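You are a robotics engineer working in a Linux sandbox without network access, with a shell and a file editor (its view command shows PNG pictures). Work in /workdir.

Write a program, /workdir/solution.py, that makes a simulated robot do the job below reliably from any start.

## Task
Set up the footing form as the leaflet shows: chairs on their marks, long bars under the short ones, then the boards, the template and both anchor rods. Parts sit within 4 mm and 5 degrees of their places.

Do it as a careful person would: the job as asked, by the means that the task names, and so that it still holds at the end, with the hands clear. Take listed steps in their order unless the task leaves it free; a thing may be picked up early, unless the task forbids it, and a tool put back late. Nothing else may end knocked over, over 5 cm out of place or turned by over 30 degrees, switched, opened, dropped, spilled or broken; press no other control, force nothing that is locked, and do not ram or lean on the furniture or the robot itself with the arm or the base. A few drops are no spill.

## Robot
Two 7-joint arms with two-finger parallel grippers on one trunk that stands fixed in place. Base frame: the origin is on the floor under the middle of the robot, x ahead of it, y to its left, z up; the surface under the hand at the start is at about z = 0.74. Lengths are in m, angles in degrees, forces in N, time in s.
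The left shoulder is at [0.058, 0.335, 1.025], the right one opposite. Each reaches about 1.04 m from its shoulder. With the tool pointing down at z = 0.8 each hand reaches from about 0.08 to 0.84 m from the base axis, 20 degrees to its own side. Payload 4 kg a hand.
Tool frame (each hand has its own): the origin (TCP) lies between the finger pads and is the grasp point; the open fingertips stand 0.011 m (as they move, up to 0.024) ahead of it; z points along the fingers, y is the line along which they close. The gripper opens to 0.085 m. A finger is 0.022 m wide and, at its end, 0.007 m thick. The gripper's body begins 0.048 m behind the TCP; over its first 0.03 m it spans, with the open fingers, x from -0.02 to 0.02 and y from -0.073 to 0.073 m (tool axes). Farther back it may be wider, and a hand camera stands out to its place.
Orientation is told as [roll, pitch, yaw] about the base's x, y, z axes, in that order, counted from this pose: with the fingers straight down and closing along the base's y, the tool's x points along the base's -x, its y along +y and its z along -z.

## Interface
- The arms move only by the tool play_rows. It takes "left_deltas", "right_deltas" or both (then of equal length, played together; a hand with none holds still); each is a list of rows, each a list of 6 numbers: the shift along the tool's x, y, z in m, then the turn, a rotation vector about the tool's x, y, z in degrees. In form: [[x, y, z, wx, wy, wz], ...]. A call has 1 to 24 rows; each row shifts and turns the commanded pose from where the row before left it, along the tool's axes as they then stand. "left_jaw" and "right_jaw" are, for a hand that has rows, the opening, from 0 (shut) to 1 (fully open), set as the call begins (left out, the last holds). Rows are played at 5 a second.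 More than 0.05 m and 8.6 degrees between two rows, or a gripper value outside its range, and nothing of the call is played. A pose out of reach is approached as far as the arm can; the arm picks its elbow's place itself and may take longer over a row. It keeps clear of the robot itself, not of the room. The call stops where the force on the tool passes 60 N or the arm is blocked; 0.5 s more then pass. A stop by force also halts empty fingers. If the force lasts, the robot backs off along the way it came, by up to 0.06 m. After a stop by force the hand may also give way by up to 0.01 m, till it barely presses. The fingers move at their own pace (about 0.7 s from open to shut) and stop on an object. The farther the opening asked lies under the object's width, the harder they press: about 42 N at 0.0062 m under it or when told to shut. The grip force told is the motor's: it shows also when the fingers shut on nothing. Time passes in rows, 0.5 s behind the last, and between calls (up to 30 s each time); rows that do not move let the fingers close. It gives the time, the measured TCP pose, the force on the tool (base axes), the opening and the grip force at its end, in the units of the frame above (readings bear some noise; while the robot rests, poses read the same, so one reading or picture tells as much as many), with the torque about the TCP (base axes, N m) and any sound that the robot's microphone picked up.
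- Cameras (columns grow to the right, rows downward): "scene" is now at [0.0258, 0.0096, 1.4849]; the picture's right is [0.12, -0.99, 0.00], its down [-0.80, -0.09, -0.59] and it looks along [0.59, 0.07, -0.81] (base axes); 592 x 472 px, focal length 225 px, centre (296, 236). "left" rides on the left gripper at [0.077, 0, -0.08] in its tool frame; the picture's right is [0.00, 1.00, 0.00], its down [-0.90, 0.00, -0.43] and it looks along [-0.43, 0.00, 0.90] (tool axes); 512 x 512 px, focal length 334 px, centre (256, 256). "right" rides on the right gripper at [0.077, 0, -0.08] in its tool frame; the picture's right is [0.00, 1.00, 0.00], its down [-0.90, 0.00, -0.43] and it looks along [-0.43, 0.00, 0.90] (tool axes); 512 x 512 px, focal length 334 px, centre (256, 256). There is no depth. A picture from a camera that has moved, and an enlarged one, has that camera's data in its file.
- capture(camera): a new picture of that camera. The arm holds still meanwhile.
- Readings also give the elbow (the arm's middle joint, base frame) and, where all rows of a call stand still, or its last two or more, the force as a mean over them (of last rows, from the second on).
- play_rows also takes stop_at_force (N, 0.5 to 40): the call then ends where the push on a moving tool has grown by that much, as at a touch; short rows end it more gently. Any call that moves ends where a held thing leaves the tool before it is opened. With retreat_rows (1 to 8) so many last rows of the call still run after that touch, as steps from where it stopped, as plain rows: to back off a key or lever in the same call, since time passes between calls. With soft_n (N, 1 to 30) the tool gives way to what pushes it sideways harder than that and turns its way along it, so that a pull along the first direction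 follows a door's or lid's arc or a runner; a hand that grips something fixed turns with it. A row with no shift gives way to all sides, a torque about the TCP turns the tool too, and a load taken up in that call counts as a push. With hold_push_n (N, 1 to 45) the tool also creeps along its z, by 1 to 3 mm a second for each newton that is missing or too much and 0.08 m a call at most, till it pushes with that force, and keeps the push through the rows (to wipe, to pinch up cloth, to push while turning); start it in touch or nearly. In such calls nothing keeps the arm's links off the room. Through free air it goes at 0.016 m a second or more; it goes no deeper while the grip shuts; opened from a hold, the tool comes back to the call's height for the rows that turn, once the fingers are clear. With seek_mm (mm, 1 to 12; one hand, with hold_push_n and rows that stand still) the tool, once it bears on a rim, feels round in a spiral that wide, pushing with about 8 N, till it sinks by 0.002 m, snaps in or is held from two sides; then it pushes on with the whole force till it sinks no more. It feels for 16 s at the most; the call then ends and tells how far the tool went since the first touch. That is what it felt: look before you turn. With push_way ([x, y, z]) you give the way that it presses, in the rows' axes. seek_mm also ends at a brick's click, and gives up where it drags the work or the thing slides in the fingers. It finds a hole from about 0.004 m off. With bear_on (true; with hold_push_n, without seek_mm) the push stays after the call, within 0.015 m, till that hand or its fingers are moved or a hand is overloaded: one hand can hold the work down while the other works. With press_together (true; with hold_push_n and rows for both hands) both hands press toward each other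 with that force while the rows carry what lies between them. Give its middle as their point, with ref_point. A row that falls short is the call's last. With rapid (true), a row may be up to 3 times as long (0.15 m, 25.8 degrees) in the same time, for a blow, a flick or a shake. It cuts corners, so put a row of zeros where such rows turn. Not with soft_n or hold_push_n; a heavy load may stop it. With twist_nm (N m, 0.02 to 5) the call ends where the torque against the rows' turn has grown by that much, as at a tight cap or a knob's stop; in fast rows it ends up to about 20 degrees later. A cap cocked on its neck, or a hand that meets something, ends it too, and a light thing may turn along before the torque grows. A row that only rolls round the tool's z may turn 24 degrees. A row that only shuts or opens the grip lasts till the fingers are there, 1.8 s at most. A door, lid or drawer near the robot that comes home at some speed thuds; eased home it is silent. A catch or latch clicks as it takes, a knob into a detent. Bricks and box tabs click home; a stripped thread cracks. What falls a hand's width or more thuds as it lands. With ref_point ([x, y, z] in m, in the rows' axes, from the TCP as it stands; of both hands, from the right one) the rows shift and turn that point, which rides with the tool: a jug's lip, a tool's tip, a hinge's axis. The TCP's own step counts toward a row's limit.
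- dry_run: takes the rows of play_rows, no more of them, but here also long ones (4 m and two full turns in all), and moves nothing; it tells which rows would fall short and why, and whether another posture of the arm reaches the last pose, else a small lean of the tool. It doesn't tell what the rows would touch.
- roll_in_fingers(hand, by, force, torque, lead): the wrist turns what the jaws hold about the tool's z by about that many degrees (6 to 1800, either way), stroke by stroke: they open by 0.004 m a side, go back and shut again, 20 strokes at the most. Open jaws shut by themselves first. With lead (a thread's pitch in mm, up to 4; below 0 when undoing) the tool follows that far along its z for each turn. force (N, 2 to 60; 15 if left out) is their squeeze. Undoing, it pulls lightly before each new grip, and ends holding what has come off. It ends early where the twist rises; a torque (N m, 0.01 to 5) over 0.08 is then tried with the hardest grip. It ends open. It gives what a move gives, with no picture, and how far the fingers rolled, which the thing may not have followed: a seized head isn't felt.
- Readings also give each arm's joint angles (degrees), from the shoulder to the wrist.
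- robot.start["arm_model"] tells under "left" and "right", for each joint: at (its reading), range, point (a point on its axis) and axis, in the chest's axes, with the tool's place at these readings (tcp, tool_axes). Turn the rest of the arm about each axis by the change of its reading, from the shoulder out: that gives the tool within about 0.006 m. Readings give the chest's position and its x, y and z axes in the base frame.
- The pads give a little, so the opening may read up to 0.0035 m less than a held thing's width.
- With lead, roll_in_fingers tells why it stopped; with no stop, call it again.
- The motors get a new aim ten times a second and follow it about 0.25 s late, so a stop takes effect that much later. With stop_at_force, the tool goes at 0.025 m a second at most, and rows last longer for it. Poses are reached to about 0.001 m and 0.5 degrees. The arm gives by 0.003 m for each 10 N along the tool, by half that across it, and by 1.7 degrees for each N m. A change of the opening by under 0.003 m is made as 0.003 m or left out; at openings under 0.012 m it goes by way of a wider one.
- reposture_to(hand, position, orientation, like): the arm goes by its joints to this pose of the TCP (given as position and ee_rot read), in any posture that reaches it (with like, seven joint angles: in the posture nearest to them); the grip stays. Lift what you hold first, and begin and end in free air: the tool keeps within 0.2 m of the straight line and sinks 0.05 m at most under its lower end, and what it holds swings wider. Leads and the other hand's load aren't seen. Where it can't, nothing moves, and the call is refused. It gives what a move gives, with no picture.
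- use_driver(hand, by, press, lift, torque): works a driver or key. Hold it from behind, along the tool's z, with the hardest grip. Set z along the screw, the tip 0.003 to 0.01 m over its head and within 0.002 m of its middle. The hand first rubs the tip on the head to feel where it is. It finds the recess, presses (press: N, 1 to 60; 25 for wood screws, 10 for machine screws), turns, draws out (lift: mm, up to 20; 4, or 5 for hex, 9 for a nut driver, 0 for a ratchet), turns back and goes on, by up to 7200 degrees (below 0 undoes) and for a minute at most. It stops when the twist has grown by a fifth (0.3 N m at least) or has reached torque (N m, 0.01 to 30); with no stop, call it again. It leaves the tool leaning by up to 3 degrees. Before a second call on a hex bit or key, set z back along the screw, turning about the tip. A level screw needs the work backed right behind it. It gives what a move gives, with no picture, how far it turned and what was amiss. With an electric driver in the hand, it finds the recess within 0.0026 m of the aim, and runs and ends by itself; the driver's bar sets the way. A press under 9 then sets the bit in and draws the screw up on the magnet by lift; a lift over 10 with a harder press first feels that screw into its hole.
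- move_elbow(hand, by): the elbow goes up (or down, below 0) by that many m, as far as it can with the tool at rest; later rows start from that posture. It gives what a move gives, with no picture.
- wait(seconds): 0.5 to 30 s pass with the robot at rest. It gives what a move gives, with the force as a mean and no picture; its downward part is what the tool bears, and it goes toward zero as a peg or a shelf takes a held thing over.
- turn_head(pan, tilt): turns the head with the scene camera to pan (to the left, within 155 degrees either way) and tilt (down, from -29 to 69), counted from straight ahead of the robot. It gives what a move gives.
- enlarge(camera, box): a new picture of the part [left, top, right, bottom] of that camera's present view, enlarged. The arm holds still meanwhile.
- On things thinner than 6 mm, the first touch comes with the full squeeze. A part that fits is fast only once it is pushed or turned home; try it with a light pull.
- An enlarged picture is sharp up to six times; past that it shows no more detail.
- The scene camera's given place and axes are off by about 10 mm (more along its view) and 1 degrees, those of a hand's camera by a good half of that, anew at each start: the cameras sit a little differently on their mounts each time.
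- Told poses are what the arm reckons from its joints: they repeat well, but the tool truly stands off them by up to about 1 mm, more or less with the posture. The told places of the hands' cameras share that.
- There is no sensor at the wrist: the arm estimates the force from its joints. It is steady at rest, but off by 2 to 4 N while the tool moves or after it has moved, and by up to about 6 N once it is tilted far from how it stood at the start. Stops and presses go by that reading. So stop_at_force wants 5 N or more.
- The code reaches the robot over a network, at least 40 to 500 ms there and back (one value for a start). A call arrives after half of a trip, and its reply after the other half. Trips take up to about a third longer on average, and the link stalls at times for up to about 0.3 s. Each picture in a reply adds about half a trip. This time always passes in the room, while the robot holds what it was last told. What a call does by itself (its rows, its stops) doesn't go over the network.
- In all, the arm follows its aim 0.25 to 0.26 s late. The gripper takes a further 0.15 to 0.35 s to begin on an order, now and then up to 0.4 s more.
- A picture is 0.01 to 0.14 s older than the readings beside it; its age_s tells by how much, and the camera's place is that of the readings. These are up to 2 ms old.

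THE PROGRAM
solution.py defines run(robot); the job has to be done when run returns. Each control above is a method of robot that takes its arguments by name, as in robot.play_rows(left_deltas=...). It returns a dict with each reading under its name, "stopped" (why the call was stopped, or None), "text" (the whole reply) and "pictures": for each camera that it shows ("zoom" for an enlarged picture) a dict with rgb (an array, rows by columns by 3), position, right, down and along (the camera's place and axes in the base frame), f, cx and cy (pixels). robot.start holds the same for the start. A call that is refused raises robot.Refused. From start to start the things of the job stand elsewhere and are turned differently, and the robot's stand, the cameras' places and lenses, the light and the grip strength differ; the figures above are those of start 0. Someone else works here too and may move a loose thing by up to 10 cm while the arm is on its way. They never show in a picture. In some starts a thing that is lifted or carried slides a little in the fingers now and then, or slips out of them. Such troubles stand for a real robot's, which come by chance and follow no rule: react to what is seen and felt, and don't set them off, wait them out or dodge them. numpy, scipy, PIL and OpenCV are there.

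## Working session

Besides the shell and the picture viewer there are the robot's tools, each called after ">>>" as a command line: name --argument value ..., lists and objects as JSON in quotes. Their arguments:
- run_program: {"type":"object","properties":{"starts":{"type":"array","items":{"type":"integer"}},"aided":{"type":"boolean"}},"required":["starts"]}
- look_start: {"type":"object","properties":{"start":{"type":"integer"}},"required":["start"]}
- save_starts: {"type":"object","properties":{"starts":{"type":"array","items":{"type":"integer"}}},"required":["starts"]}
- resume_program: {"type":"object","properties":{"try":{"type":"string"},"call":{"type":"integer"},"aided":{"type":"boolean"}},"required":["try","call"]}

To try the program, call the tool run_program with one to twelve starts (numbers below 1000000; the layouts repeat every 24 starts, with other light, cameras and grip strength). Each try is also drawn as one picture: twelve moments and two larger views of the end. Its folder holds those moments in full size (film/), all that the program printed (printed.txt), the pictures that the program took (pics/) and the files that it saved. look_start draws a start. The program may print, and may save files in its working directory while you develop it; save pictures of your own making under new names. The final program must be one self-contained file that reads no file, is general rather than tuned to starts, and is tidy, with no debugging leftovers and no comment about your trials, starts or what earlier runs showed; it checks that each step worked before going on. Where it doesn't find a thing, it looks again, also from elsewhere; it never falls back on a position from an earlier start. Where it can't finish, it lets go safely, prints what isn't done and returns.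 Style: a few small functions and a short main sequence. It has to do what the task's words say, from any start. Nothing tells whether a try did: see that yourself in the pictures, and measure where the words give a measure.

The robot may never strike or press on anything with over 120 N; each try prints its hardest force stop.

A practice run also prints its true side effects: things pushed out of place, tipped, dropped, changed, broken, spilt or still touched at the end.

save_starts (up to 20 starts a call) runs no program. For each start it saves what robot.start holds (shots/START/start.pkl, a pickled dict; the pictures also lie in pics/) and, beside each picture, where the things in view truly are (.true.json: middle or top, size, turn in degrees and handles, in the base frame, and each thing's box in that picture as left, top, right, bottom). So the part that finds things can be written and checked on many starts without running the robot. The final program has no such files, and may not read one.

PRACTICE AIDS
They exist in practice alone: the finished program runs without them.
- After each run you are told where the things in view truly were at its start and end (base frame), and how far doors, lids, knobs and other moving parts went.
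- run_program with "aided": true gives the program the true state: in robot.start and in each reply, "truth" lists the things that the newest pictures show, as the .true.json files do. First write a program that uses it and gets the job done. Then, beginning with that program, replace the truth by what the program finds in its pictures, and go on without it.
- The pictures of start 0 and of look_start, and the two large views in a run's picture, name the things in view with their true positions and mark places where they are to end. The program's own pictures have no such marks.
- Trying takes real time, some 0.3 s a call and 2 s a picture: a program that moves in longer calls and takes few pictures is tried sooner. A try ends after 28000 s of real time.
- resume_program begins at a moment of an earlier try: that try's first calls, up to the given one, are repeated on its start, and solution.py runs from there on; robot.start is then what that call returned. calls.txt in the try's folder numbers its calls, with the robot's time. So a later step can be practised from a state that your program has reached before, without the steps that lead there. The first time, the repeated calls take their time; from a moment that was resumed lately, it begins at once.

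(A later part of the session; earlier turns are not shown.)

```bash
cd /workdir && cat src/d_find.py src/e_cell.py
```

```text
# ---------------------------------------------------------------- finding things

BENCH = (0.38, 1.04, -0.76, 0.84)
GRID = 0.002


def ramp(values, low, high):
    return np.clip((values - low) / (high - low), 0, 1)


def area_around(point, half):
    return point[0] - half, point[0] + half, point[1] - half, point[1] + half


def level_grid(area, z, step):
    x, y = np.meshgrid(np.arange(area[0], area[1], step), np.arange(area[2], area[3], step))
    return np.stack([x, y, np.full_like(x, z)], -1)


def bench_colours(view):
    """Log colours of the picture where the bench top would be."""
    points = level_grid((0.45, 0.95, -0.65, 0.7), TABLE, 0.008).reshape(-1, 3)
    points = points[view.sees(points)]
    return np.log(lookup(view.rgb, view.project(points)[None])[0] + 4) if len(points) else np.full((1, 3), 5.0)


def bench_tint(views):
    """The colour cast of a camera, from the greyest part of what it sees."""
    colours = np.vstack([bench_colours(view) for view in views])
    tints = colours - colours.mean(1, keepdims=True)
    tint = np.zeros(3)
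    for _ in range(3):
        away = norm(tints - tint, axis=1)
        tint = np.median(tints[away <= np.percentile(away, 40)], 0)
    return tint


def cue(view, name):
    """How well each pixel fits a material, from 0 to 1."""
    if not view.cues:
        colours = np.log(cv2.GaussianBlur(view.rgb, (0, 0), 0.8) + 4) - view.tint
        bench = bench_colours(view) - view.tint
        greyness = bench.std(1)
        light = colours.mean(2) - np.median(bench[greyness <= max(np.percentile(greyness, 15), 0.03)])
        red, yellow = colours[..., 0] - colours[..., 1], colours[..., 1] - colours[..., 2]
        cues = {
            "orange": ramp(red, 0.28, 0.42) * ramp(yellow, 0.12, 0.22) * ramp(colours[..., 0], 3.9, 4.3),
            "yellow": ramp(yellow - abs(red), 0.2, 0.35),
            "rust": ramp(red, 0.07, 0.15) * ramp(-red, -0.55, -0.42) * ramp(red - yellow, -0.02, 0.05),
            "pale": ramp(light, 0.08, 0.24) * ramp(-yellow, -0.5, -0.35),
            "steel": ramp(-red - yellow, 0.01, 0.08),
        }
        cues["dark rust"] = cues["rust"] * ramp(-light, 0.1, 0.35)
        cues["wood"] = np.maximum(cues["pale"], ramp(yellow, 0.16, 0.24) * ramp(light, -0.4, -0.1))
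        cues["paper"] = cues["pale"] * ramp(-red - yellow, -0.03, 0.02)
        view.cues = {key: value.astype(np.float32) for key, value in cues.items()}
    return view.cues[name]


class Pattern:
    """How a thing at rest looks from above: patches of one material at one height over its support.

    The patches are (x, y) ranges about the thing's place; poses gives the ways it may rest there.
    """

    def __init__(self, material, height, patches, poses, least, turns=(0, 180, 3), rim=0.009):
        self.material, self.height, self.patches, self.poses = material, height, patches, poses
        self.least, self.turns, self.rim = least, turns, rim

    def kernel(self, yaw):
        half = int((max(np.hypot(max(map(abs, x)), max(map(abs, y))) for x, y in self.patches) + self.rim) / GRID) + 2
        mask = np.zeros((2 * half + 1,) * 2, np.uint8)
        for x, y in self.patches:
            corners = apply(flat(0, 0, 0, yaw), [(x[i], y[j], 0) for i, j in ((0, 0), (0, 1), (1, 1), (1, 0))])
            cv2.fillConvexPoly(mask, np.int32((corners[:, :2] / GRID + half) * 16), 1, shift=4)
        away = cv2.distanceTransform(1 - mask, cv2.DIST_L2, 3) * GRID
        lengthwise = level_grid((-half, half + 1) * 2, 0, 1) @ (np.cos(yaw), np.sin(yaw), 0) * GRID
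        rim = (away > 0.003) & (away < self.rim)
        rim = rim * np.where(abs(lengthwise) > max(max(x) for x, _ in self.patches), 4, 1)
        return np.float32(mask / mask.sum() - rim / max(rim.sum(), 1))

    def places(self, views, others, area, support, most=8):
        """The best matches in a plan view made of all the views, as level poses on the support."""
        points = level_grid(area, support + self.height, GRID)
        image, seen = np.zeros((2, *points.shape[:2]), np.float32)
        for view in views:
            pixels = view.project(points)
            free = lookup(view.free(others, support + self.height + 0.002), pixels)
            image += free * lookup(cue(view, self.material), pixels)
            seen += free
        image /= np.maximum(seen, 1)
        rows, columns = np.nonzero(image > 0.4)
        if len(rows) < 20:
            return []
        crop = np.s_[max(rows.min() - 20, 0):rows.max() + 20, max(columns.min() - 20, 0):columns.max() + 20]
        image, points = image[crop], points[crop]
        best, yaws = np.zeros_like(image), np.zeros_like(image)
        for yaw in np.arange(*self.turns) * DEG:
            score = cv2.filter2D(image, -1, self.kernel(yaw), borderType=cv2.BORDER_CONSTANT)
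            yaws[score > best] = yaw
            best = np.maximum(best, score)
        found = []
        while len(found) < most and best.max() > self.least:
            at = np.unravel_index(best.argmax(), best.shape)
            found.append(flat(*points[at][:2], support, yaws[at]))
            local = abs(apply(inv(found[-1]), points))
            best[(local[..., 0] < max(1.8 * self.patches[0][0][1], 0.025)) & (local[..., 1] < 0.02)] = 0
        return found


ROD_SLOPE = np.arcsin((WASHER - 0.006) / (ROD_BELOW - 0.002))
ROD_LYING = frame((0.022, 0, WASHER), (0, -ROD_SLOPE, 0))
CHAIR_LYING = frame((-0.025, 0, 0.02), (0, 96.5 * DEG, 0))
CLEATS = [((sign * 0.147, sign * 0.166), both(0.07)) for sign in (1, -1)] + \
         [(both(0.08), (sign * 0.1215, sign * 0.1405)) for sign in (1, -1)]
BEAMS = [(both(0.085), (sign * 0.048, sign * 0.067)) for sign in (1, -1)] + \
        [((sign * 0.069, sign * 0.083), both(0.048)) for sign in (1, -1)]


def strip(length, width):
    return [(both(length / 2), both(width / 2))]


PATTERNS = {
    "casting board": Pattern("wood", PLATE + 0.012, CLEATS, [frame((0, 0, PLATE))], 0.3, (0, 180, 2), 0.012),
    "rod block": Pattern("pale", 0.04, strip(0.13, 0.058), [np.eye(4)], 0.5, (0, 180, 5)),
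    "bar rest": Pattern("pale", 0.018, BEAMS, [np.eye(4)], 0.25),
    "short board": Pattern("pale", HIGH, strip(0.28, 0.017), [np.eye(4)], 0.35, (0, 180, 2)),
    "long board": Pattern("pale", HIGH, strip(0.33, 0.017), [np.eye(4)], 0.35, (0, 180, 2)),
    "template": Pattern("yellow", THICK, strip(0.316, 0.036), [np.eye(4)], 0.3),
    "long bar": Pattern("dark rust", 0.008, strip(0.21, 0.01), [frame((0, 0, BAR / 2))], 0.35),
    "short bar": Pattern("dark rust", 0.008, strip(0.16, 0.01), [frame((0, 0, BAR / 2))], 0.35),
    "rod": Pattern("steel", 0.013, strip(0.113, 0.01), [ROD_LYING, flat(0, 0, 0, np.pi) @ ROD_LYING], 0.15, (0, 180, 5)),
    "chair": Pattern("orange", 0.022, strip(0.03, 0.03), [np.eye(4)], 0.33, (0, 1, 1), 0.035),
}
RESTING = (0.008, 0.008, 1e-4, 1e-4, 1e-4, 0.08)
LEANING = {
    "long bar": (0.008, 0.008, 0.003, 1e-4, 0.02, 0.06), "short bar": (0.008, 0.008, 0.003, 1e-4, 0.03, 0.06),
    "rod": (0.008, 0.006, 0.002, 1e-4, 0.03, 0.08), "chair": (0.005, 0.005, 0.001, 0.01, 0.01, 0.15),
}


def on_the_bench(thing):
    """The thing's pose if it lay flat on the bench where it is."""
    rest = PATTERNS[thing.kind].poses[0]
    return flat(*thing.at[:2], TABLE, yaw_of(thing.pose)) @ frame((-rest[0, 3], 0, 0)) @ rest


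def settle(thing, views, others):
    """A thing at rest, fitted to the few views that show it best."""
    def worth(view):
        return view.sees(apply(thing.pose, thing.shape.core), others).mean() * view.focal / norm(view.eye - thing.at)

    worths = {view: worth(view) for view in views}
    best = sorted((view for view in views if worths[view] > 0), key=worths.get)[-4:]
    if not best:
        return thing.moved(thing.pose)
    if thing.kind in LEANING:
        thing = refine(thing, best, others, LEANING[thing.kind])
        level = thing.moved(on_the_bench(thing))
        if abs(level.corners - thing.corners)[:, 2].max() > 0.0035:
            return thing
        thing = level
    return refine(thing, best, others, RESTING, pivot=frame(thing.middle))


def cover(kind, poses, views, others, body=None):
    """For each pose, how much of the thing's body falls on its material in the views."""
    body = SHAPES[kind].core if body is None else body
    points = np.stack([apply(pose, body) for pose in poses])
    total, count = np.zeros(len(poses)), 1e-9
    for view in views:
        clear = view.sees(points[len(poses) // 2], others)
        if clear.any():
            total += lookup(cue(view, PATTERNS[kind].material), view.project(points[:, clear])).sum(1)
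            count += clear.sum()
    return total / count


def chair_guesses(place, views, others):
    """The standing and the lying pose near a place that cover the most orange."""
    guesses = []
    for rest, turns in ((np.eye(4), np.arange(0, 90, 10)), (CHAIR_LYING, np.arange(0, 360, 15))):
        best = place
        for reach, yaws in ((0.016, turns * DEG), (0.004, np.linspace(-9, 9, 5) * DEG)):
            steps = np.linspace(-reach, reach, 7)
            tries = [best @ flat(x, y, 0, yaw) for x, y, yaw in product(steps, steps, yaws)]
            best = tries[cover("chair", [pose @ rest for pose in tries], views, others).argmax()]
        guesses.append(best @ rest)
    return guesses


def clash(a, b):
    """Whether two things take up the same room."""
    return any(np.mean(one.distance(apply(two.pose, two.shape.core), 0.002) < 0.001) > 0.15
               for one, two in ((a, b), (b, a)))


def credible(thing, views, others):
    material = PATTERNS[thing.kind].material
    least = {"orange": 0.7, "yellow": 0.6, "dark rust": 0.6, "steel": 0.3, "pale": 0}[material]
    return thing.share > 0.6 and thing.count > 40 and cover(thing.kind, [thing.pose], views, others)[0] >= least


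def merit(thing, views, others):
    """Ranks rival fits. A bar that goes on beyond one of its ends is another bar."""
    beyond = np.outer(thing.shape.bounds[1, 0] + np.array([0.008, 0.016, 0.024]), (1, 0, 0))
    overhang = max(cover(thing.kind, [thing.pose], views, others, sign * beyond)[0] for sign in (-1, 1))
    return (thing.share - 0.4 - 0.25 * overhang * ("bar" in thing.kind)) * thing.count ** 0.3


def detect(kinds, views, others, area=BENCH, supports=(TABLE,)):
    """Things of these kinds that the views show within the area, the likeliest first."""
    found = []
    for kind, support in product(kinds, supports):
        pattern = PATTERNS[kind]
        for place in pattern.places(views, others, area, support):
            near = [view for view in views if view.shows(view.project(place[:3, 3]), -60)]
            guesses = chair_guesses(place, near, others) if kind == "chair" else [place @ rest for rest in pattern.poses]
            found += [settle(Thing(kind, guess), near, others) for guess in guesses]
    kept = []
    for thing in sorted(found, key=lambda fit: -merit(fit, views, others)):
        if thing.share > 0.4 and not any(clash(thing, other) for other in [*kept, *others]):
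            thing = settle(thing, views, [*kept, *others])
            kept += [thing] * int(credible(thing, views, [*kept, *others]))
    return kept


def find_leaflet(view):
    """From the lower edge of the largest sheet of paper at the back of the bench."""
    points = level_grid((0.8, 1.2, -0.5, 0.6), TABLE, 0.004)
    pixels = view.project(points)
    paper = np.uint8(lookup(cue(view, "paper"), pixels) * view.shows(pixels) > 0.5)
    count, labels, stats, _ = cv2.connectedComponentsWithStats(cv2.morphologyEx(paper, cv2.MORPH_OPEN, np.ones((3, 3))))
    if count < 2 or stats[1:, 4].max() < 800:
        return []
    sheet = labels == 1 + stats[1:, 4].argmax()
    rows = np.nonzero(sheet.any(1))[0]
    edge = points[rows, sheet[rows].argmax(1), :2]
    slope = np.median((edge[20:, 0] - edge[:-20, 0]) / (edge[20:, 1] - edge[:-20, 1]))
    offset = np.median(edge[:, 0] - slope * edge[:, 1])
    span = edge[abs(edge[:, 0] - slope * edge[:, 1] - offset) < 0.008, 1]
    middle = (span.min() + span.max()) / 2
    return [Thing("leaflet", flat(offset + slope * middle, middle, TABLE, -np.arctan(slope)))]


# ---------------------------------------------------------------- calibration

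def sight_casting_board(view, area):
    """The casting board as one view shows it, free in all six ways, in a list that is empty without it."""
    for place in PATTERNS["casting board"].places([view], [], area, TABLE, most=2):
        board = Thing("casting board", raised(place, PLATE))
        board = refine(board, [view], [], (0.01, 0.01, 0.02, 0.03, 0.03, 0.03), widths=(0.018, 0.01, 0.005, 0.002))
        if board.share > 0.6 and board.count > 200:
            return [board]
    return []


def sight_fingertips(pictures):
    """Where the camera sits on the hand, judged by the open fingertips alone, and that sighting."""
    view = View({**pictures[0], "rgb": np.max([picture["rgb"] for picture in pictures], 0)}, CAMERA)
    tips = refine(Thing("fingertips", np.eye(4)), [view], [], [0.008] * 3 + [1e-4] * 3,
                  widths=(0.013, 0.006, 0.003, 0.001))
    view.pose = inv(tips.pose) @ CAMERA
    return view, tips.moved(np.eye(4))


def solve_mount(sightings, fingertips):
    """How a hand camera sits on its hand, and where that arm has the casting board.

    Each sighting is a view, taken to be from the fingertips' mount, and the thing as it showed there.
    """
    first = sightings[0][1]
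    level = flat(*first.at[:2], TABLE + PLATE, yaw_of(first.pose))
    sigma = np.array([0.01] * 3 + [0.02] * 3 + [0.03, 0.03, 0.001, 0.003, 0.003, 0.03])

    def misses(values):
        parts = [values / sigma]
        for view, thing in [*sightings, fingertips]:
            points = thing.shape.edges[::len(thing.shape.edges) // 12, :3]
            modelled = np.eye(4)
            if thing.kind == "casting board":
                modelled = level @ nudge(values[6:]) @ flat(0, 0, 0, np.pi * (thing.pose[:3, 0] @ level[:3, 0] < 0))
            pixels = view.pixels(apply(inv(view.pose @ nudge(values)) @ modelled, points))
            parts.append((pixels - view.project(apply(thing.pose, points))).ravel() / 1.5)
        return np.concatenate(parts)

    values = least_squares(misses, np.zeros(12), x_scale=sigma, loss="soft_l1").x
    return fingertips[0].pose @ nudge(values), level @ nudge(values[6:])


# ---------------------------------------------------------------- the cell

PARTS = {"long board": 2, "short board": 2, "template": 1, "chair": 4, "long bar": 2, "short bar": 2, "rod": 2}
SEARCH_ORDER = (["long board", "short board"], ["template"], ["chair"], ["long bar", "short bar"], ["rod"])
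TILES = ((-0.76, -0.2), (-0.3, 0.3), (0.2, 0.84))
CALIBRATION_VIEWS = ((0.33, 0, 28, 0), (0.3, 95, 22, -10), (0.26, 40, 38, 25), (0.28, -45, 35, -25), (0.32, -100, 22, 10))
SURVEY_SPOTS = ((0.55, 0.52), (0.8, 0.5), (0.84, 0.22), (0.58, 0.24))


class Cell:
    """The robot, its cameras, and what is known to stand on the bench."""

    def __init__(self, robot):
        self.robot, self.reply = robot, robot.start
        self.arms = [Arm(self, "right"), Arm(self, "left")]
        self.head, self.tint, self.wide = np.eye(4), 0.0, None
        self.base, self.fixtures, self.parts, self.slots, self.bench = None, [], [], [], None
        self.floor = TABLE + 0.11

    def things(self, but=None):
        return [thing for thing in [*self.fixtures, *self.parts] if thing is not but]

    def placed(self):
        return [slot.part for slot in self.slots if slot.part]

    def loose(self):
        return [part for part in self.parts if part not in self.placed()]

    def on_bench(self, points):
        """Which points lie among the places where things have stood."""
        return (points[..., :2] @ self.bench[:, :2].T + self.bench[:, 2] < 0).all(-1)

    def blockers(self):
        return [solid for arm in self.arms for solid in arm.solids()]

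    def hand_picture(self, arm):
        return self.robot.capture(camera=arm.name)["pictures"][arm.name]

    def hand_view(self, arm):
        return View(self.hand_picture(arm), arm.pose @ arm.camera, self.blockers(), arm.tint)

    def scene_view(self, points):
        """An enlarged picture that holds the points."""
        pixels, size = self.wide.project(points), np.array(self.wide.rgb.shape[1::-1])
        middle, half = (pixels.min(0) + pixels.max(0)) / 2, np.maximum(np.ptp(pixels, axis=0) / 2, size / 12)
        box = np.clip([middle - half, middle + half], 0, size).ravel()
        picture = self.robot.enlarge(camera="scene", box=[int(side) for side in box])["pictures"]["zoom"]
        return View(picture, self.head @ told_pose(picture), self.blockers(), self.tint)

    def tiles(self):
        return [self.scene_view(list(product((0.4, 1.0), span, (TABLE, TABLE + 0.06)))) for span in TILES]

    def room(self, arm, tool):
        """How far the hand and its load would be from everything."""
        points, margins = hand_points(arm.opening)
        if arm.load:
            carried = apply(arm.load.pose, arm.load.shape.skin)
            points, margins = np.vstack([points, carried]), np.r_[margins, np.zeros(len(carried))]
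        points = apply(tool, points)
        return min(clearance(points, margins, self.things(), 0.04), (points[:, 2] - margins).min() - self.floor)

    def travel(self, arm, goal):
        """Takes the hand up, over everything on the bench, and down to the goal."""
        for other in self.arms:
            if other is not arm and goal is not arm.home:
                self.park(other)
        start = arm.pose
        for level in max(start[2, 3], goal[2, 3]) + np.arange(0, 0.3, 0.025):
            ends = [raised(pose, level - pose[2, 3]) for pose in (start, goal)]
            way = [arm.drawn_in(pose) for pose in [ends[0], *arm.between(*ends)]]
            if all(self.room(arm, pose) > 0.02 for pose in way):
                break
        else:
            raise Setback("no free way")
        for leg in (way[:1], way[1:], [goal]):
            distance, angle = gap(arm.pose, leg[-1])
            if (distance > 0.001 or angle > DEG / 2) and not arm.move(*leg):
                raise Setback(f"the {arm.name} arm did not get there")

    def park(self, arm):
        if gap(arm.pose, arm.home)[0] > 0.02:
            self.travel(arm, arm.home)

    def go_look(self, arm, target, distance=0.32, twist=0, lean=25, aside=0):
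        """Brings the camera over the target, leaning more where it has to; tells whether it can."""
        for more in range(0, 40, 5):
            tool = arm.viewpoint(np.array(target), distance, twist * DEG, (lean + more) * DEG, aside * DEG)
            if arm.strain(tool) < 4.5 and self.room(arm, tool) > 0.02:
                self.travel(arm, tool)
                return True
        return False

    def calibrate_hand(self, arm, around):
        """Measures the camera's mount; gives the casting board's pose by that arm's readings."""
        shots = [(self.hand_picture(arm), arm.pose, self.blockers())
                 for view in CALIBRATION_VIEWS if self.go_look(arm, around, *view)]
        fingertips = sight_fingertips([shot[0] for shot in shots])
        views = [View(picture, tool @ fingertips[0].pose, blockers) for picture, tool, blockers in shots]
        arm.tint, sightings = bench_tint(views), []
        for view in views:
            view.tint = arm.tint
            sightings += [(view, board) for board in sight_casting_board(view, area_around(around, 0.24))]
        if len(sightings) < 2:
            raise Setback(f"the {arm.name} camera does not show the casting board")
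        arm.camera, pose = solve_mount(sightings, fingertips)
        return pose

    def calibrate(self):
        """Sets all three cameras right by the casting board."""
        self.reply = self.robot.turn_head(pan=0, tilt=50)
        for arm in self.arms:
            arm.reposture(arm.home)
        picture = self.robot.capture(camera="scene")["pictures"]["scene"]
        self.head, self.wide = np.eye(4), View(picture, told_pose(picture))
        tiles = self.tiles()
        self.tint = bench_tint(tiles)
        for view in tiles:
            view.tint = self.tint
        seen = [board for view in (tiles[1], tiles[0], tiles[2]) for board in sight_casting_board(view, BENCH)]
        if not seen:
            raise Setback("the casting board is not in view")
        seen, self.fixtures = seen[0].pose, find_leaflet(tiles[1])
        poses = [self.calibrate_hand(arm, (*seen[:2, 3], TABLE + PLATE)) for arm in self.arms]
        pose = flat(*(poses[0] + poses[1])[:2, 3] / 2, TABLE + PLATE, yaw_of(poses[0]))
        for arm, own in zip(self.arms, poses):
            arm.offset = frame(pose[:3, 3] - own[:3, 3])
        self.head = pose @ flat(0, 0, 0, np.pi * (pose[:3, 0] @ seen[:3, 0] < 0)) @ inv(seen)
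        self.base = Thing("casting board", pose)

    def overview(self):
        """Pictures of the whole bench from the head and from both hands."""
        views = []
        for arm in self.arms[::-1]:
            spots = [(x, arm.side * y) for x, y in SURVEY_SPOTS] + [self.base.at[:2] + (0.17, 0)] * (arm.side < 0)
            views += [self.hand_view(arm) for spot in spots if self.go_look(arm, (*spot, TABLE))]
            self.park(arm)
        return self.tiles() + views

    def take_stock(self, views):
        """Finds the fixtures and the parts."""
        self.fixtures = [self.base, *find_leaflet(views[1])]
        for kind in ("rod block", "bar rest"):
            self.fixtures += detect([kind], views, self.fixtures)[:1]
        self.find_parts(views)
        self.floor = TABLE
        self.bench = ConvexHull(np.vstack([thing.corners[:, :2] for thing in self.things()])).equations

    def find_parts(self, views):
        """Adds the parts that are not accounted for."""
        for kinds in SEARCH_ORDER:
            kinds = [kind for kind in kinds if self.missing(kind)]
            supports = (TABLE, TABLE + PLATE) if any("bar" in kind for kind in kinds) else (TABLE,)
            for thing in detect(kinds, views, self.things(), supports=supports):
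                if self.missing(thing.kind):
                    self.parts.append(thing)

    def missing(self, kind):
        return PARTS[kind] - sum(part.kind == kind for part in self.parts)
```

```bash
cd /workdir && cat src/f_plan.py src/g_work.py
```

```text
# ---------------------------------------------------------------- planning grips

Grip = namedtuple("Grip", "tool width cost")
Stance = namedtuple("Stance", "cost part tool opening")
Plan = namedtuple("Plan", "cost arm grip pick place")
ROUND = ("long bar", "short bar", "rod")
PAD = np.array([(x, 0, z) for x in np.linspace(-0.011, 0.011, 12) for z in np.linspace(-0.037, 0, 20)])


def pad_at(pitch, heading, width):
    """A tool pose that leans toward its camera's side, and points all over its pad."""
    tool = tool_pose((0, 0, 0), heading, pitch * DEG * np.array([np.cos(heading), np.sin(heading)]))
    return tool, apply(tool, PAD + (0, 0, fingertip_reach(width)))


def pinch(x, top, depth, pitch, width, cost=0.0, heading=0.0):
    """A grip across the part about x, with the pads that deep under the height top."""
    tool, pad = pad_at(pitch, heading, width)
    lowest = pad[:, 2].min()
    shift = (x - pad[pad[:, 2] <= lowest + depth, 0].mean(), 0, top - depth - lowest)
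    return Grip(frame(shift) @ tool, width, cost + ((pitch - 15) / 35) ** 2)


def stub_grip(pitch):
    """A rod by the thread over its nut, with the fingers leaning toward the tip."""
    tool, pad = pad_at(pitch, np.pi, BAR)
    corner = pad[pad[:, 0].argmin()]
    shift = (NUT_TOP + 0.0025 - corner[0], 0, max(-corner[2], -0.0155 - pad[:, 2].min()))
    return Grip(frame(shift) @ tool, BAR, ((pitch - 50) / 12) ** 2)


@lru_cache(None)
def grips(kind):
    """The ways to hold a part, as tool poses in its frame; the fingers close along its y."""
    pitches = (-15, 0, 15, 25, 35, 45, 55, 65)
    if kind == "chair":
        ways = [pinch(0, 0.05, 0.03, pitch, 0.027) for pitch in (-65, -55, -45, -30, *pitches)]
    elif kind == "rod":
        ways = [stub_grip(pitch) for pitch in (42, 48, 54, 60)]
        ways += [pinch(x, 0, depth, pitch, BAR, cost + abs(x) / 0.02, heading) for x, (depth, cost), pitch, heading
                 in product((-0.02, -0.032, -0.045), ((0.008, 1), (0.0046, 2)), pitches[:-2], (0, np.pi))]
    elif kind in ROUND:
        ways = [pinch(x, 0, depth, pitch, BAR, cost + (x / 0.02) ** 2) for x, (depth, cost), pitch
                in product((0, -0.015, 0.015, -0.035, 0.035), ((0.009, 0), (0.0046, 1)), pitches)]
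    elif kind == "template":
        ways = [pinch(x, THICK, 0.016, pitch, 0.038, (x / 0.03) ** 2)
                for x, pitch in product((0, -0.03, 0.03, -0.06, 0.06), pitches)]
    else:
        ways = [pinch(x, HIGH, depth, pitch, THICK, cost + (x / 0.03) ** 2) for x, (depth, cost), pitch
                in product((0, -0.025, 0.025, -0.05, 0.05), ((0.028, 0), (0.019, 1)), pitches)]
    part = Thing(kind, np.eye(4))
    return [grip for grip in ways
            if part.distance(apply(grip.tool, hand_points(round(grip.width + 0.004, 3))[0]), 0.01).min() > 0.0012]


def likenesses(kind, pose):
    """The poses in which the part looks the same."""
    turns = {"chair": 4, "rod": 1}.get(kind, 2)
    return [pose @ flat(0, 0, 0, 2 * np.pi * turn / turns) for turn in range(turns)]


def ways_to_take(kind, pose):
    """Poses, each with a cost, in which the hand may take the part to be."""
    if kind not in ROUND:
        rolls = [(0, 0)]
    elif pose[2, 0] > 0.7:
        rolls = [(roll, 0) for roll in range(0, 360, 12)]
    else:
        rolls = [(roll, (roll / 12) ** 2) for roll in (0, -10, 10, -20, 20, -30, 30)]
    return [(same @ frame(turn=(roll * DEG, 0, 0)), cost) for same in likenesses(kind, pose) for roll, cost in rolls]


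def ways_to_pick(part):
    """A round part may also be taken askew, so that the closing fingers swing it round."""
    ways, middle = ways_to_take(part.kind, part.pose), frame(part.middle)
    skews = (-60, -45, -30, -15, 15, 30, 45, 60) if part.kind in ROUND and part.pose[2, 0] < 0.7 else ()
    return ways + [(middle @ flat(0, 0, 0, skew * DEG) @ inv(middle) @ pose, cost + 8 + abs(skew) / 5)
                   for pose, cost in ways if cost < 1 for skew in skews]


def ways_to_place(kind, pose):
    """A board may also be set down leaning on one lower edge, from where it rocks upright."""
    tilts = {"short board": (2, 4, 6, 8), "long board": (1, 2, 3)}.get(kind, ())
    edges = [(frame((0, -sign * THICK / 2, 0)), sign * tilt) for tilt in tilts for sign in (-1, 1)]
    return ways_to_take(kind, pose) + [(same @ edge @ frame(turn=(tilt * DEG, 0, 0)) @ inv(edge), 6 + 2 * abs(tilt))
                                       for same in likenesses(kind, pose) for edge, tilt in edges]


def stance(grip, part, pose, others):
    """The cost of the tightness around the hand at a part, and the best opening for it."""
    tool, best = pose @ grip.tool, (np.inf, 0)
    skewed = abs(pose[:3, 0] @ part.pose[:3, 0]) < 0.98 and part.kind in ROUND
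    if skewed and clearance(apply(pose, part.shape.skin), 0, others, 0.004) < 0.003:
        return best
    for margin in (0.018, 0.026, 0.034) if skewed else (0.004, 0.006, 0.009):
        opening = round(min(grip.width + 2 * margin, FULL_OPEN), 3)
        points, margins = hand_points(round(grip.width, 3), opening)
        if (points @ tool[2, :3] - margins).min() + tool[2, 3] < TABLE + 0.0012:
            break
        room = clearance(apply(tool, points), margins, others, 0.007)
        if room < 0.0012:
            break
        points, margins = hand_points(opening)
        room = clearance(apply(tool, points), margins, [part], room)
        if room > 0.0012:
            best = min(best, (((0.007 - room) / 0.002) ** 2, opening))
    return best


def strains(arm, grip, ways):
    tools = np.array([pose for pose, _ in ways]) @ grip.tool
    return np.maximum(arm.strain(tools), arm.strain(raised(tools, 0.03))) + [cost for _, cost in ways]


def best_stance(grip, ways, costs, others, part_at):
    best = Stance(np.inf, None, None, 0)
    for i in np.argsort(costs)[:24]:
        if costs[i] < best.cost:
            pose = ways[i][0]
            tightness, opening = stance(grip, part_at(pose), pose, others)
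            if costs[i] + tightness < best.cost:
                best = Stance(costs[i] + tightness, pose, pose @ grip.tool, opening)
    return best


def plans(arms, part, goals, here, there, wanted=5):
    """The best few ways to move the part, among the things here, to a goal among the things there."""
    picks, options, found = ways_to_pick(part), [], []
    for arm, grip in product(arms, grips(part.kind)):
        costs = strains(arm, grip, picks), strains(arm, grip, goals)
        options.append((grip.cost + costs[0].min() + costs[1].min(), arm, grip, costs))
    for least, arm, grip, costs in sorted(options, key=lambda option: option[0]):
        if least > 45 or len(found) >= wanted and least > found[wanted - 1].cost:
            break
        pick = best_stance(grip, picks, costs[0], here, lambda pose: part)
        place = best_stance(grip, goals, costs[1], there, part.moved) if pick.cost < np.inf else pick
        if place.cost < np.inf:
            found.append(Plan(grip.cost + pick.cost + place.cost, arm, grip, pick, place))
            found.sort(key=lambda plan: plan.cost)
    return found[:wanted]


def resting_pose(kind):
    return PATTERNS[kind].poses[0]


def spare_places(cell, part, goals, later):
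    """Free poses on the bench, each with the cost of taking the part from there to its goals."""
    others = cell.things(but=part) + later
    spots = [(x, y) for x in np.arange(0.46, 0.82, 0.04) for y in np.arange(-0.62, 0.7, 0.04)]
    places = []
    for yaw in np.arange(0, 360 // len(likenesses(part.kind, part.pose)), 22.5) * DEG:
        poses = np.array([flat(x, y, TABLE, yaw) @ resting_pose(part.kind) for x, y in spots])
        points = np.array([apply(pose, part.shape.core) for pose in poses])
        room = np.min([thing.distance(points.reshape(-1, 3), 0.06).reshape(len(poses), -1).min(1) for thing in others], 0)
        costs = np.min([arm.strain(poses @ same @ grip.tool) + grip.cost + strains(arm, grip, goals).min()
                        for arm in cell.arms for grip in grips(part.kind)[:8 if part.kind != "rod" else 4]
                        for same in likenesses(part.kind, np.eye(4))], 0)
        costs += (0.06 - room) / 0.005 + norm(poses[:, :3, 3] - part.at, axis=1) / 0.3
        costs[(room < 0.02) | ~cell.on_bench(points).all(1)] = np.inf
        for i in np.argsort(costs)[:4]:
            onward = plans(cell.arms, part.moved(poses[i]), goals, others, others, 1) if costs[i] < np.inf else []
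            if onward:
                cost = onward[0].cost + (0.06 - room[i]) / 0.01
                places += [(pose, cost + more) for pose, more in ways_to_take(part.kind, poses[i])]
                break
    return places


# ---------------------------------------------------------------- moving a part

FIRM_IN_HAND = (0.0005, 0.0005, 0.0005, 0.005, 0.005, 0.005)
SLID_IN_HAND = (0.006, 0.001, 0.006, 0.015, 0.1, 0.015)
SLIDES = [frame((x, 0, z), (0, turn, 0)) for x, z, turn
          in sorted(product((0, -0.012, 0.012), (0, 0.01), (0, -0.2, 0.2)), key=np.count_nonzero)]
SEATED = (0.002, 0.002, 0.0002, 0.002, 0.002, 0.03)
UNSEATED = (0.005, 0.005, 0.004, 0.04, 0.04, 0.06)
SHIFTS = [frame((x, y, 0)) for x, y in ((0, 0), (0.01, 0), (-0.01, 0), (0, 0.01), (0, -0.01))]
SQUEEZE = {"chair": 0.004}


def key_points(kind):
    (low, high) = SHAPES[kind].bounds
    return np.array([(low[0], 0, 0), (high[0], 0, 0)] if kind in ROUND else list(product(*zip(low, high))))


def nearest_likeness(part, pose):
    """The likeness of the pose that the part is nearest to, and how far its farthest corner is off."""
    points = key_points(part.kind)
    return min(((same, norm(apply(same, points) - apply(part.pose, points), axis=1).max())
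                for same in likenesses(part.kind, pose)), key=lambda pair: pair[1])


def choose_plan(cell, part, goals, arms):
    others = cell.things(but=part)
    for plan in plans(arms, part, goals, others, others):
        tools = [plan.arm.drawn_in(raised(stance.tool, lift))
                 for stance in (plan.pick, plan.place) for lift in (0.1, 0, 0.1)]
        if plan.arm.can_follow(tools):
            return plan
    raise Setback(f"no way to move the {part.kind}")


def hover(cell, arm, tool, least):
    """The pose over the tool's, by the least height or more, in which the hand is well clear."""
    poses = [arm.drawn_in(raised(tool, height)) for height in np.arange(least, 0.25, 0.01)]
    return next((pose for pose in poses if cell.room(arm, pose) > 0.022), poses[-1])


def look_closely(cell, arm, part):
    """Measures the part and its loose neighbours from where the hand is; tells how far the part was off."""
    view, before = cell.hand_view(arm), part.at.copy()
    for thing in [part, *[other for other in cell.loose() if other is not part and apart(part, other) < 0.08]]:
        fit = settle(thing, [view], cell.things(but=thing))
        if fit.share > 0.6 and fit.count > 40:
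            thing.pose = fit.pose
        elif thing is part or fit.count > 60 and fit.share < 0.4:
            raise Setback(f"the {thing.kind} is not where it was")
    return norm(part.at - before)


def apart(a, b):
    return b.distance(apply(a.pose, a.shape.core)).min()


def check_grip(arm, grip):
    if not -0.005 < arm.read("opening") - grip.width < 0.003:
        raise Setback("the fingers do not hold the part")


def pick_up(cell, part, goals):
    """Looks at the part from close by, takes it and lifts it; gives the plan that it followed."""
    plan = choose_plan(cell, part, goals, cell.arms)
    arm = plan.arm
    for _ in range(4):
        arm.set_jaws(FULL_OPEN)
        looked_from = hover(cell, arm, plan.pick.tool, 0.06)
        cell.travel(arm, looked_from)
        look_closely(cell, arm, part)
        before, plan = plan.pick.tool, choose_plan(cell, part, goals, [arm])
        distance, angle = gap(before, plan.pick.tool)
        if distance < 0.03 and angle < 20 * DEG:
            break
    arm.set_jaws(plan.pick.opening)
    over = hover(cell, arm, plan.pick.tool, 0.03)
    cell.travel(arm, over)
    if not arm.move(plan.pick.tool, step=0.005, stop_at_force=8):
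        arm.move(over)
        raise Setback(f"the fingers met something on the way to the {part.kind}")
    arm.set_jaws(plan.grip.width - SQUEEZE.get(part.kind, 0.008))
    cell.parts.remove(part)
    arm.load = part.moved(inv(arm.pose) @ plan.pick.part)
    check_grip(arm, plan.grip)
    lifted = hover(cell, arm, arm.pose, 0.03)
    if not (arm.move(raised(arm.pose, 0.012), step=0.004) and arm.move(lifted, step=0.02)):
        raise Setback(f"the {part.kind} did not come up")
    return plan


def views_of(cell, arm, part):
    around = part.middle + 0.08 * np.vstack([np.eye(3), -np.eye(3)])
    return [cell.hand_view(arm), cell.scene_view(np.vstack([part.corners, around]))]


def remeasure(part, views, others, anchors, pivot, tight, wide, jumps):
    """The part fitted close to where it is thought to be, unless a place further off fits clearly better."""
    best = near = refine(part, views, others, tight, anchors, pivot, (0.003, 0.0015))
    for jump in jumps:
        if best.share > 0.8:
            break
        guess = part.moved(pivot @ jump @ inv(pivot) @ part.pose)
        fit = refine(guess, views, others, wide, anchors, pivot, (0.008, 0.004, 0.0015))
        if fit.share > max(best.share, near.share + 0.07):
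            best = fit
    return best


def track(cell, arm):
    """Measures where the part in the fingers is among the things around it."""
    part = arm.load.moved(arm.pose @ arm.load.pose)
    anchors = [thing for thing in [cell.base, *cell.placed()] if apart(part, thing) < 0.12]
    part = remeasure(part, views_of(cell, arm, part), cell.things(), anchors, arm.pose @ frame((0, 0, 0.015)),
                     FIRM_IN_HAND, SLID_IN_HAND, SLIDES)
    if part.share < 0.5:
        raise Setback(f"the {part.kind} does not show in the fingers")
    arm.load.pose = inv(arm.pose) @ part.pose
    return part


def tool_for(arm, pose):
    """The tool's pose that brings the load to that pose; a round one need not roll for it."""
    tool = pose @ inv(arm.load.pose)
    if arm.load.kind in ROUND:
        turn = inv(pose)[:3, :3] @ (arm.pose @ arm.load.pose)[:3, :3]
        tool = pose @ frame(turn=(np.arctan2(turn[2, 1] - turn[1, 2], turn[1, 1] + turn[2, 2]), 0, 0)) @ inv(arm.load.pose)
    return tool


def free_height(cell, kind, pose):
    """How far over its goal a part is clear of everything, also when it is a little off."""
    skin = apply(pose, SHAPES[kind].skin)
    return next(height for height in np.arange(0.01, 0.3, 0.002)
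                if all(clearance(skin + (x, y, height), 0, cell.things(), 0.005) > 0.004
                       for x, y in product(both(0.004), repeat=2)))


def line_up(cell, arm, pose):
    """Brings the load to the pose by looking and correcting."""
    for _ in range(4):
        if not arm.move(arm.drawn_in(tool_for(arm, pose)), step=0.01):
            raise Setback("the hand was stopped while lining up")
        if nearest_likeness(track(cell, arm), pose)[1] < 0.0012:
            return


def set_down(cell, plan):
    """Carries the load to its goal, lowers it till it bears, and lets go."""
    arm, goal, kind = plan.arm, plan.place.part, plan.arm.load.kind
    height = free_height(cell, kind, goal)
    cell.travel(arm, hover(cell, arm, goal @ inv(arm.load.pose), height + 0.015))
    check_grip(arm, plan.grip)
    track(cell, arm)
    for force in (8, 8, 12, 16):
        line_up(cell, arm, raised(goal, height))
        tool = tool_for(arm, goal)
        arm.move(arm.drawn_in(raised(tool, height)))
        arm.move(raised(tool, -0.0005), step=0.003, stop_at_force=force)
        check_grip(arm, plan.grip)
        if gap(arm.pose, tool)[0] < 0.003:
            return let_go(cell, arm, plan.place.opening)
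        arm.move(arm.drawn_in(raised(tool, height)), step=0.01)
        track(cell, arm)
    raise Setback(f"the {kind} does not go down")


def let_go(cell, arm, opening):
    """Opens the fingers and lifts them clear; gives the part as it was left."""
    part, arm.load = arm.load.moved(arm.pose @ arm.load.pose), None
    arm.set_jaws(opening)
    cell.parts.append(part)
    arm.move(hover(cell, arm, arm.pose, 0.05), step=0.015)
    arm.set_jaws(FULL_OPEN)
    return part


def inspect(cell, arm, part, expected):
    """Measures a part that has just been set down, and the placed ones around it."""
    cell.go_look(arm, part.middle, 0.26)
    part.pose = expected
    views = views_of(cell, arm, part)
    for thing in [part, *cell.placed()]:
        fit = remeasure(thing, views, cell.things(but=thing), [cell.base], frame(thing.middle), SEATED, UNSEATED,
                        SHIFTS if thing is part else SHIFTS[:1])
        if fit.share > 0.55 and fit.count > 40:
            thing.pose = fit.pose
        elif thing is part:
            raise Setback(f"the {part.kind} is not where it was put")


def move_part(cell, part, goals):
    plan = pick_up(cell, part, goals)
    return plan.arm, set_down(cell, plan)


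# ---------------------------------------------------------------- the form

class Slot:
    """A place in the form, with the slots that it rests on and the part that fills it."""

    def __init__(self, kind, pose, tolerance, supports=()):
        self.kind, self.pose, self.tolerance, self.supports, self.part = kind, pose, tolerance, supports, None

    def goal(self):
        """The pose, moved along with the parts that it rests on."""
        if not self.supports:
            return self.pose
        back = inv(self.pose)
        along = np.array([apply(back, support.pose[:3, 3])[0] for support in self.supports])
        shifts = []
        for x, support in zip(along, self.supports):
            moved = support.part.pose @ inv(nearest_likeness(support.part, support.pose)[0])
            shifts.append(apply(back @ moved @ self.pose, (x, 0, 0)) - (x, 0, 0))
        yaw = (shifts[1][1] - shifts[0][1]) / (along[1] - along[0]) if len(shifts) > 1 else 0
        shift = self.pose[:3, :3] @ np.mean(shifts, 0)
        return frame((*shift[:2], 0)) @ self.pose @ flat(0, 0, 0, yaw)


def form_slots(base):
    """The places of all parts in the leaflet's order; of like parts the farthest comes first."""
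    def slots(kind, tolerance, poses, under=()):
        made = [Slot(kind, base @ pose, tolerance) for pose in poses]
        for slot in made:
            axis = Thing(kind, slot.pose).corners
            slot.supports = [other for other in under if crosses(axis, other)]
        return sorted(made, key=lambda slot: -slot.pose[0, 3])

    def crosses(corners, other):
        a, b = apply(inv(base), corners)[:, :2], apply(inv(base), Thing(other.kind, other.pose).corners)[:, :2]
        return (a.min(0) < b.max(0)).all() and (b.min(0) < a.max(0)).all()

    across, upright = np.pi / 2, (0, -np.pi / 2, 0)
    chairs = slots("chair", 0.002, [flat(x, y, 0) for x in both(MARK_X) for y in both(MARK_Y)])
    long_bars = slots("long bar", 0.0025, [flat(0, y, SEAT + BAR / 2) for y in both(MARK_Y)], chairs)
    short_bars = slots("short bar", 0.0025, [flat(x, 0, SEAT + 1.5 * BAR, across) for x in both(MARK_X)], chairs)
    short_boards = slots("short board", 0.0018, [flat(x, 0, 0, across) for x in both(WALL_X)])
    long_boards = slots("long board", 0.0028, [flat(0, y, 0) for y in both(WALL_Y)], short_boards)
    template = slots("template", 0.003, [flat(0, 0, HIGH)], short_boards)
    rods = slots("rod", 0.003, [frame((x, 0, HIGH + THICK), upright) for x in both(ROD_HOLE)], template)
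    return chairs + long_bars + short_bars + short_boards + long_boards + template + rods


def best_part(cell, kind, goals):
    """The loose part of that kind that is easiest to bring to the goals, and whether it goes directly."""
    def cost(part):
        found = plans(cell.arms, part, goals, cell.things(but=part), cell.things(but=part), 1)
        return found[0].cost if found else np.inf

    parts = [part for part in cell.loose() if part.kind == kind]
    if not parts:
        raise Setback(f"no {kind} is to be seen")
    inside = [part for part in parts if apart(part, cell.base) < 0.06 and cell.base.distance([(*part.middle[:2], TABLE)])[0] < 0.001]
    costs = {part: cost(part) for part in inside or parts}
    part = min(costs, key=costs.get)
    return part, costs[part] < 14


def set_aside(cell, part, goals, later=()):
    """Lays the part where it can be taken to its goals from."""
    places = spare_places(cell, part, goals, list(later))
    if not places:
        raise Setback(f"no free place for the {part.kind}")
    arm, part = move_part(cell, part, places)
    part.pose = on_the_bench(part)
    return part


def fill(cell, slot):
    """Puts a part in the slot and checks that it sits there."""
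    goals = ways_to_place(slot.kind, slot.goal())
    part, direct = best_part(cell, slot.kind, goals)
    if not direct and not plans(cell.arms, part, goals, cell.things(but=part), cell.things(but=part), 1):
        part = set_aside(cell, part, goals)
    arm, part = move_part(cell, part, goals)
    inspect(cell, arm, part, slot.goal())
    if nearest_likeness(part, slot.pose)[1] < slot.tolerance:
        slot.part = part


def clear_rods(cell):
    """Moves rods that the finished form would keep the hand from."""
    form = [Thing(slot.kind, slot.pose) for slot in cell.slots if slot.kind != "rod" and not slot.part]
    goals = [way for slot in cell.slots if slot.kind == "rod" for way in ways_to_place("rod", slot.pose)]
    for rod in [part for part in cell.loose() if part.kind == "rod"]:
        others = cell.things(but=rod) + form
        found = plans(cell.arms, rod, goals, others, others, 1)
        if not found or found[0].cost > 14:
            set_aside(cell, rod, goals, form)


def run(robot):
    cell = Cell(robot)
    cell.calibrate()
    cell.slots = form_slots(cell.base.pose)
    cell.take_stock(cell.overview())
    for slot in cell.slots:
        if slot is cell.slots[8]:
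            clear_rods(cell)
        for _ in range(3):
            if not slot.part:
                fill(cell, slot)
    for arm in cell.arms:
        cell.park(arm)
```

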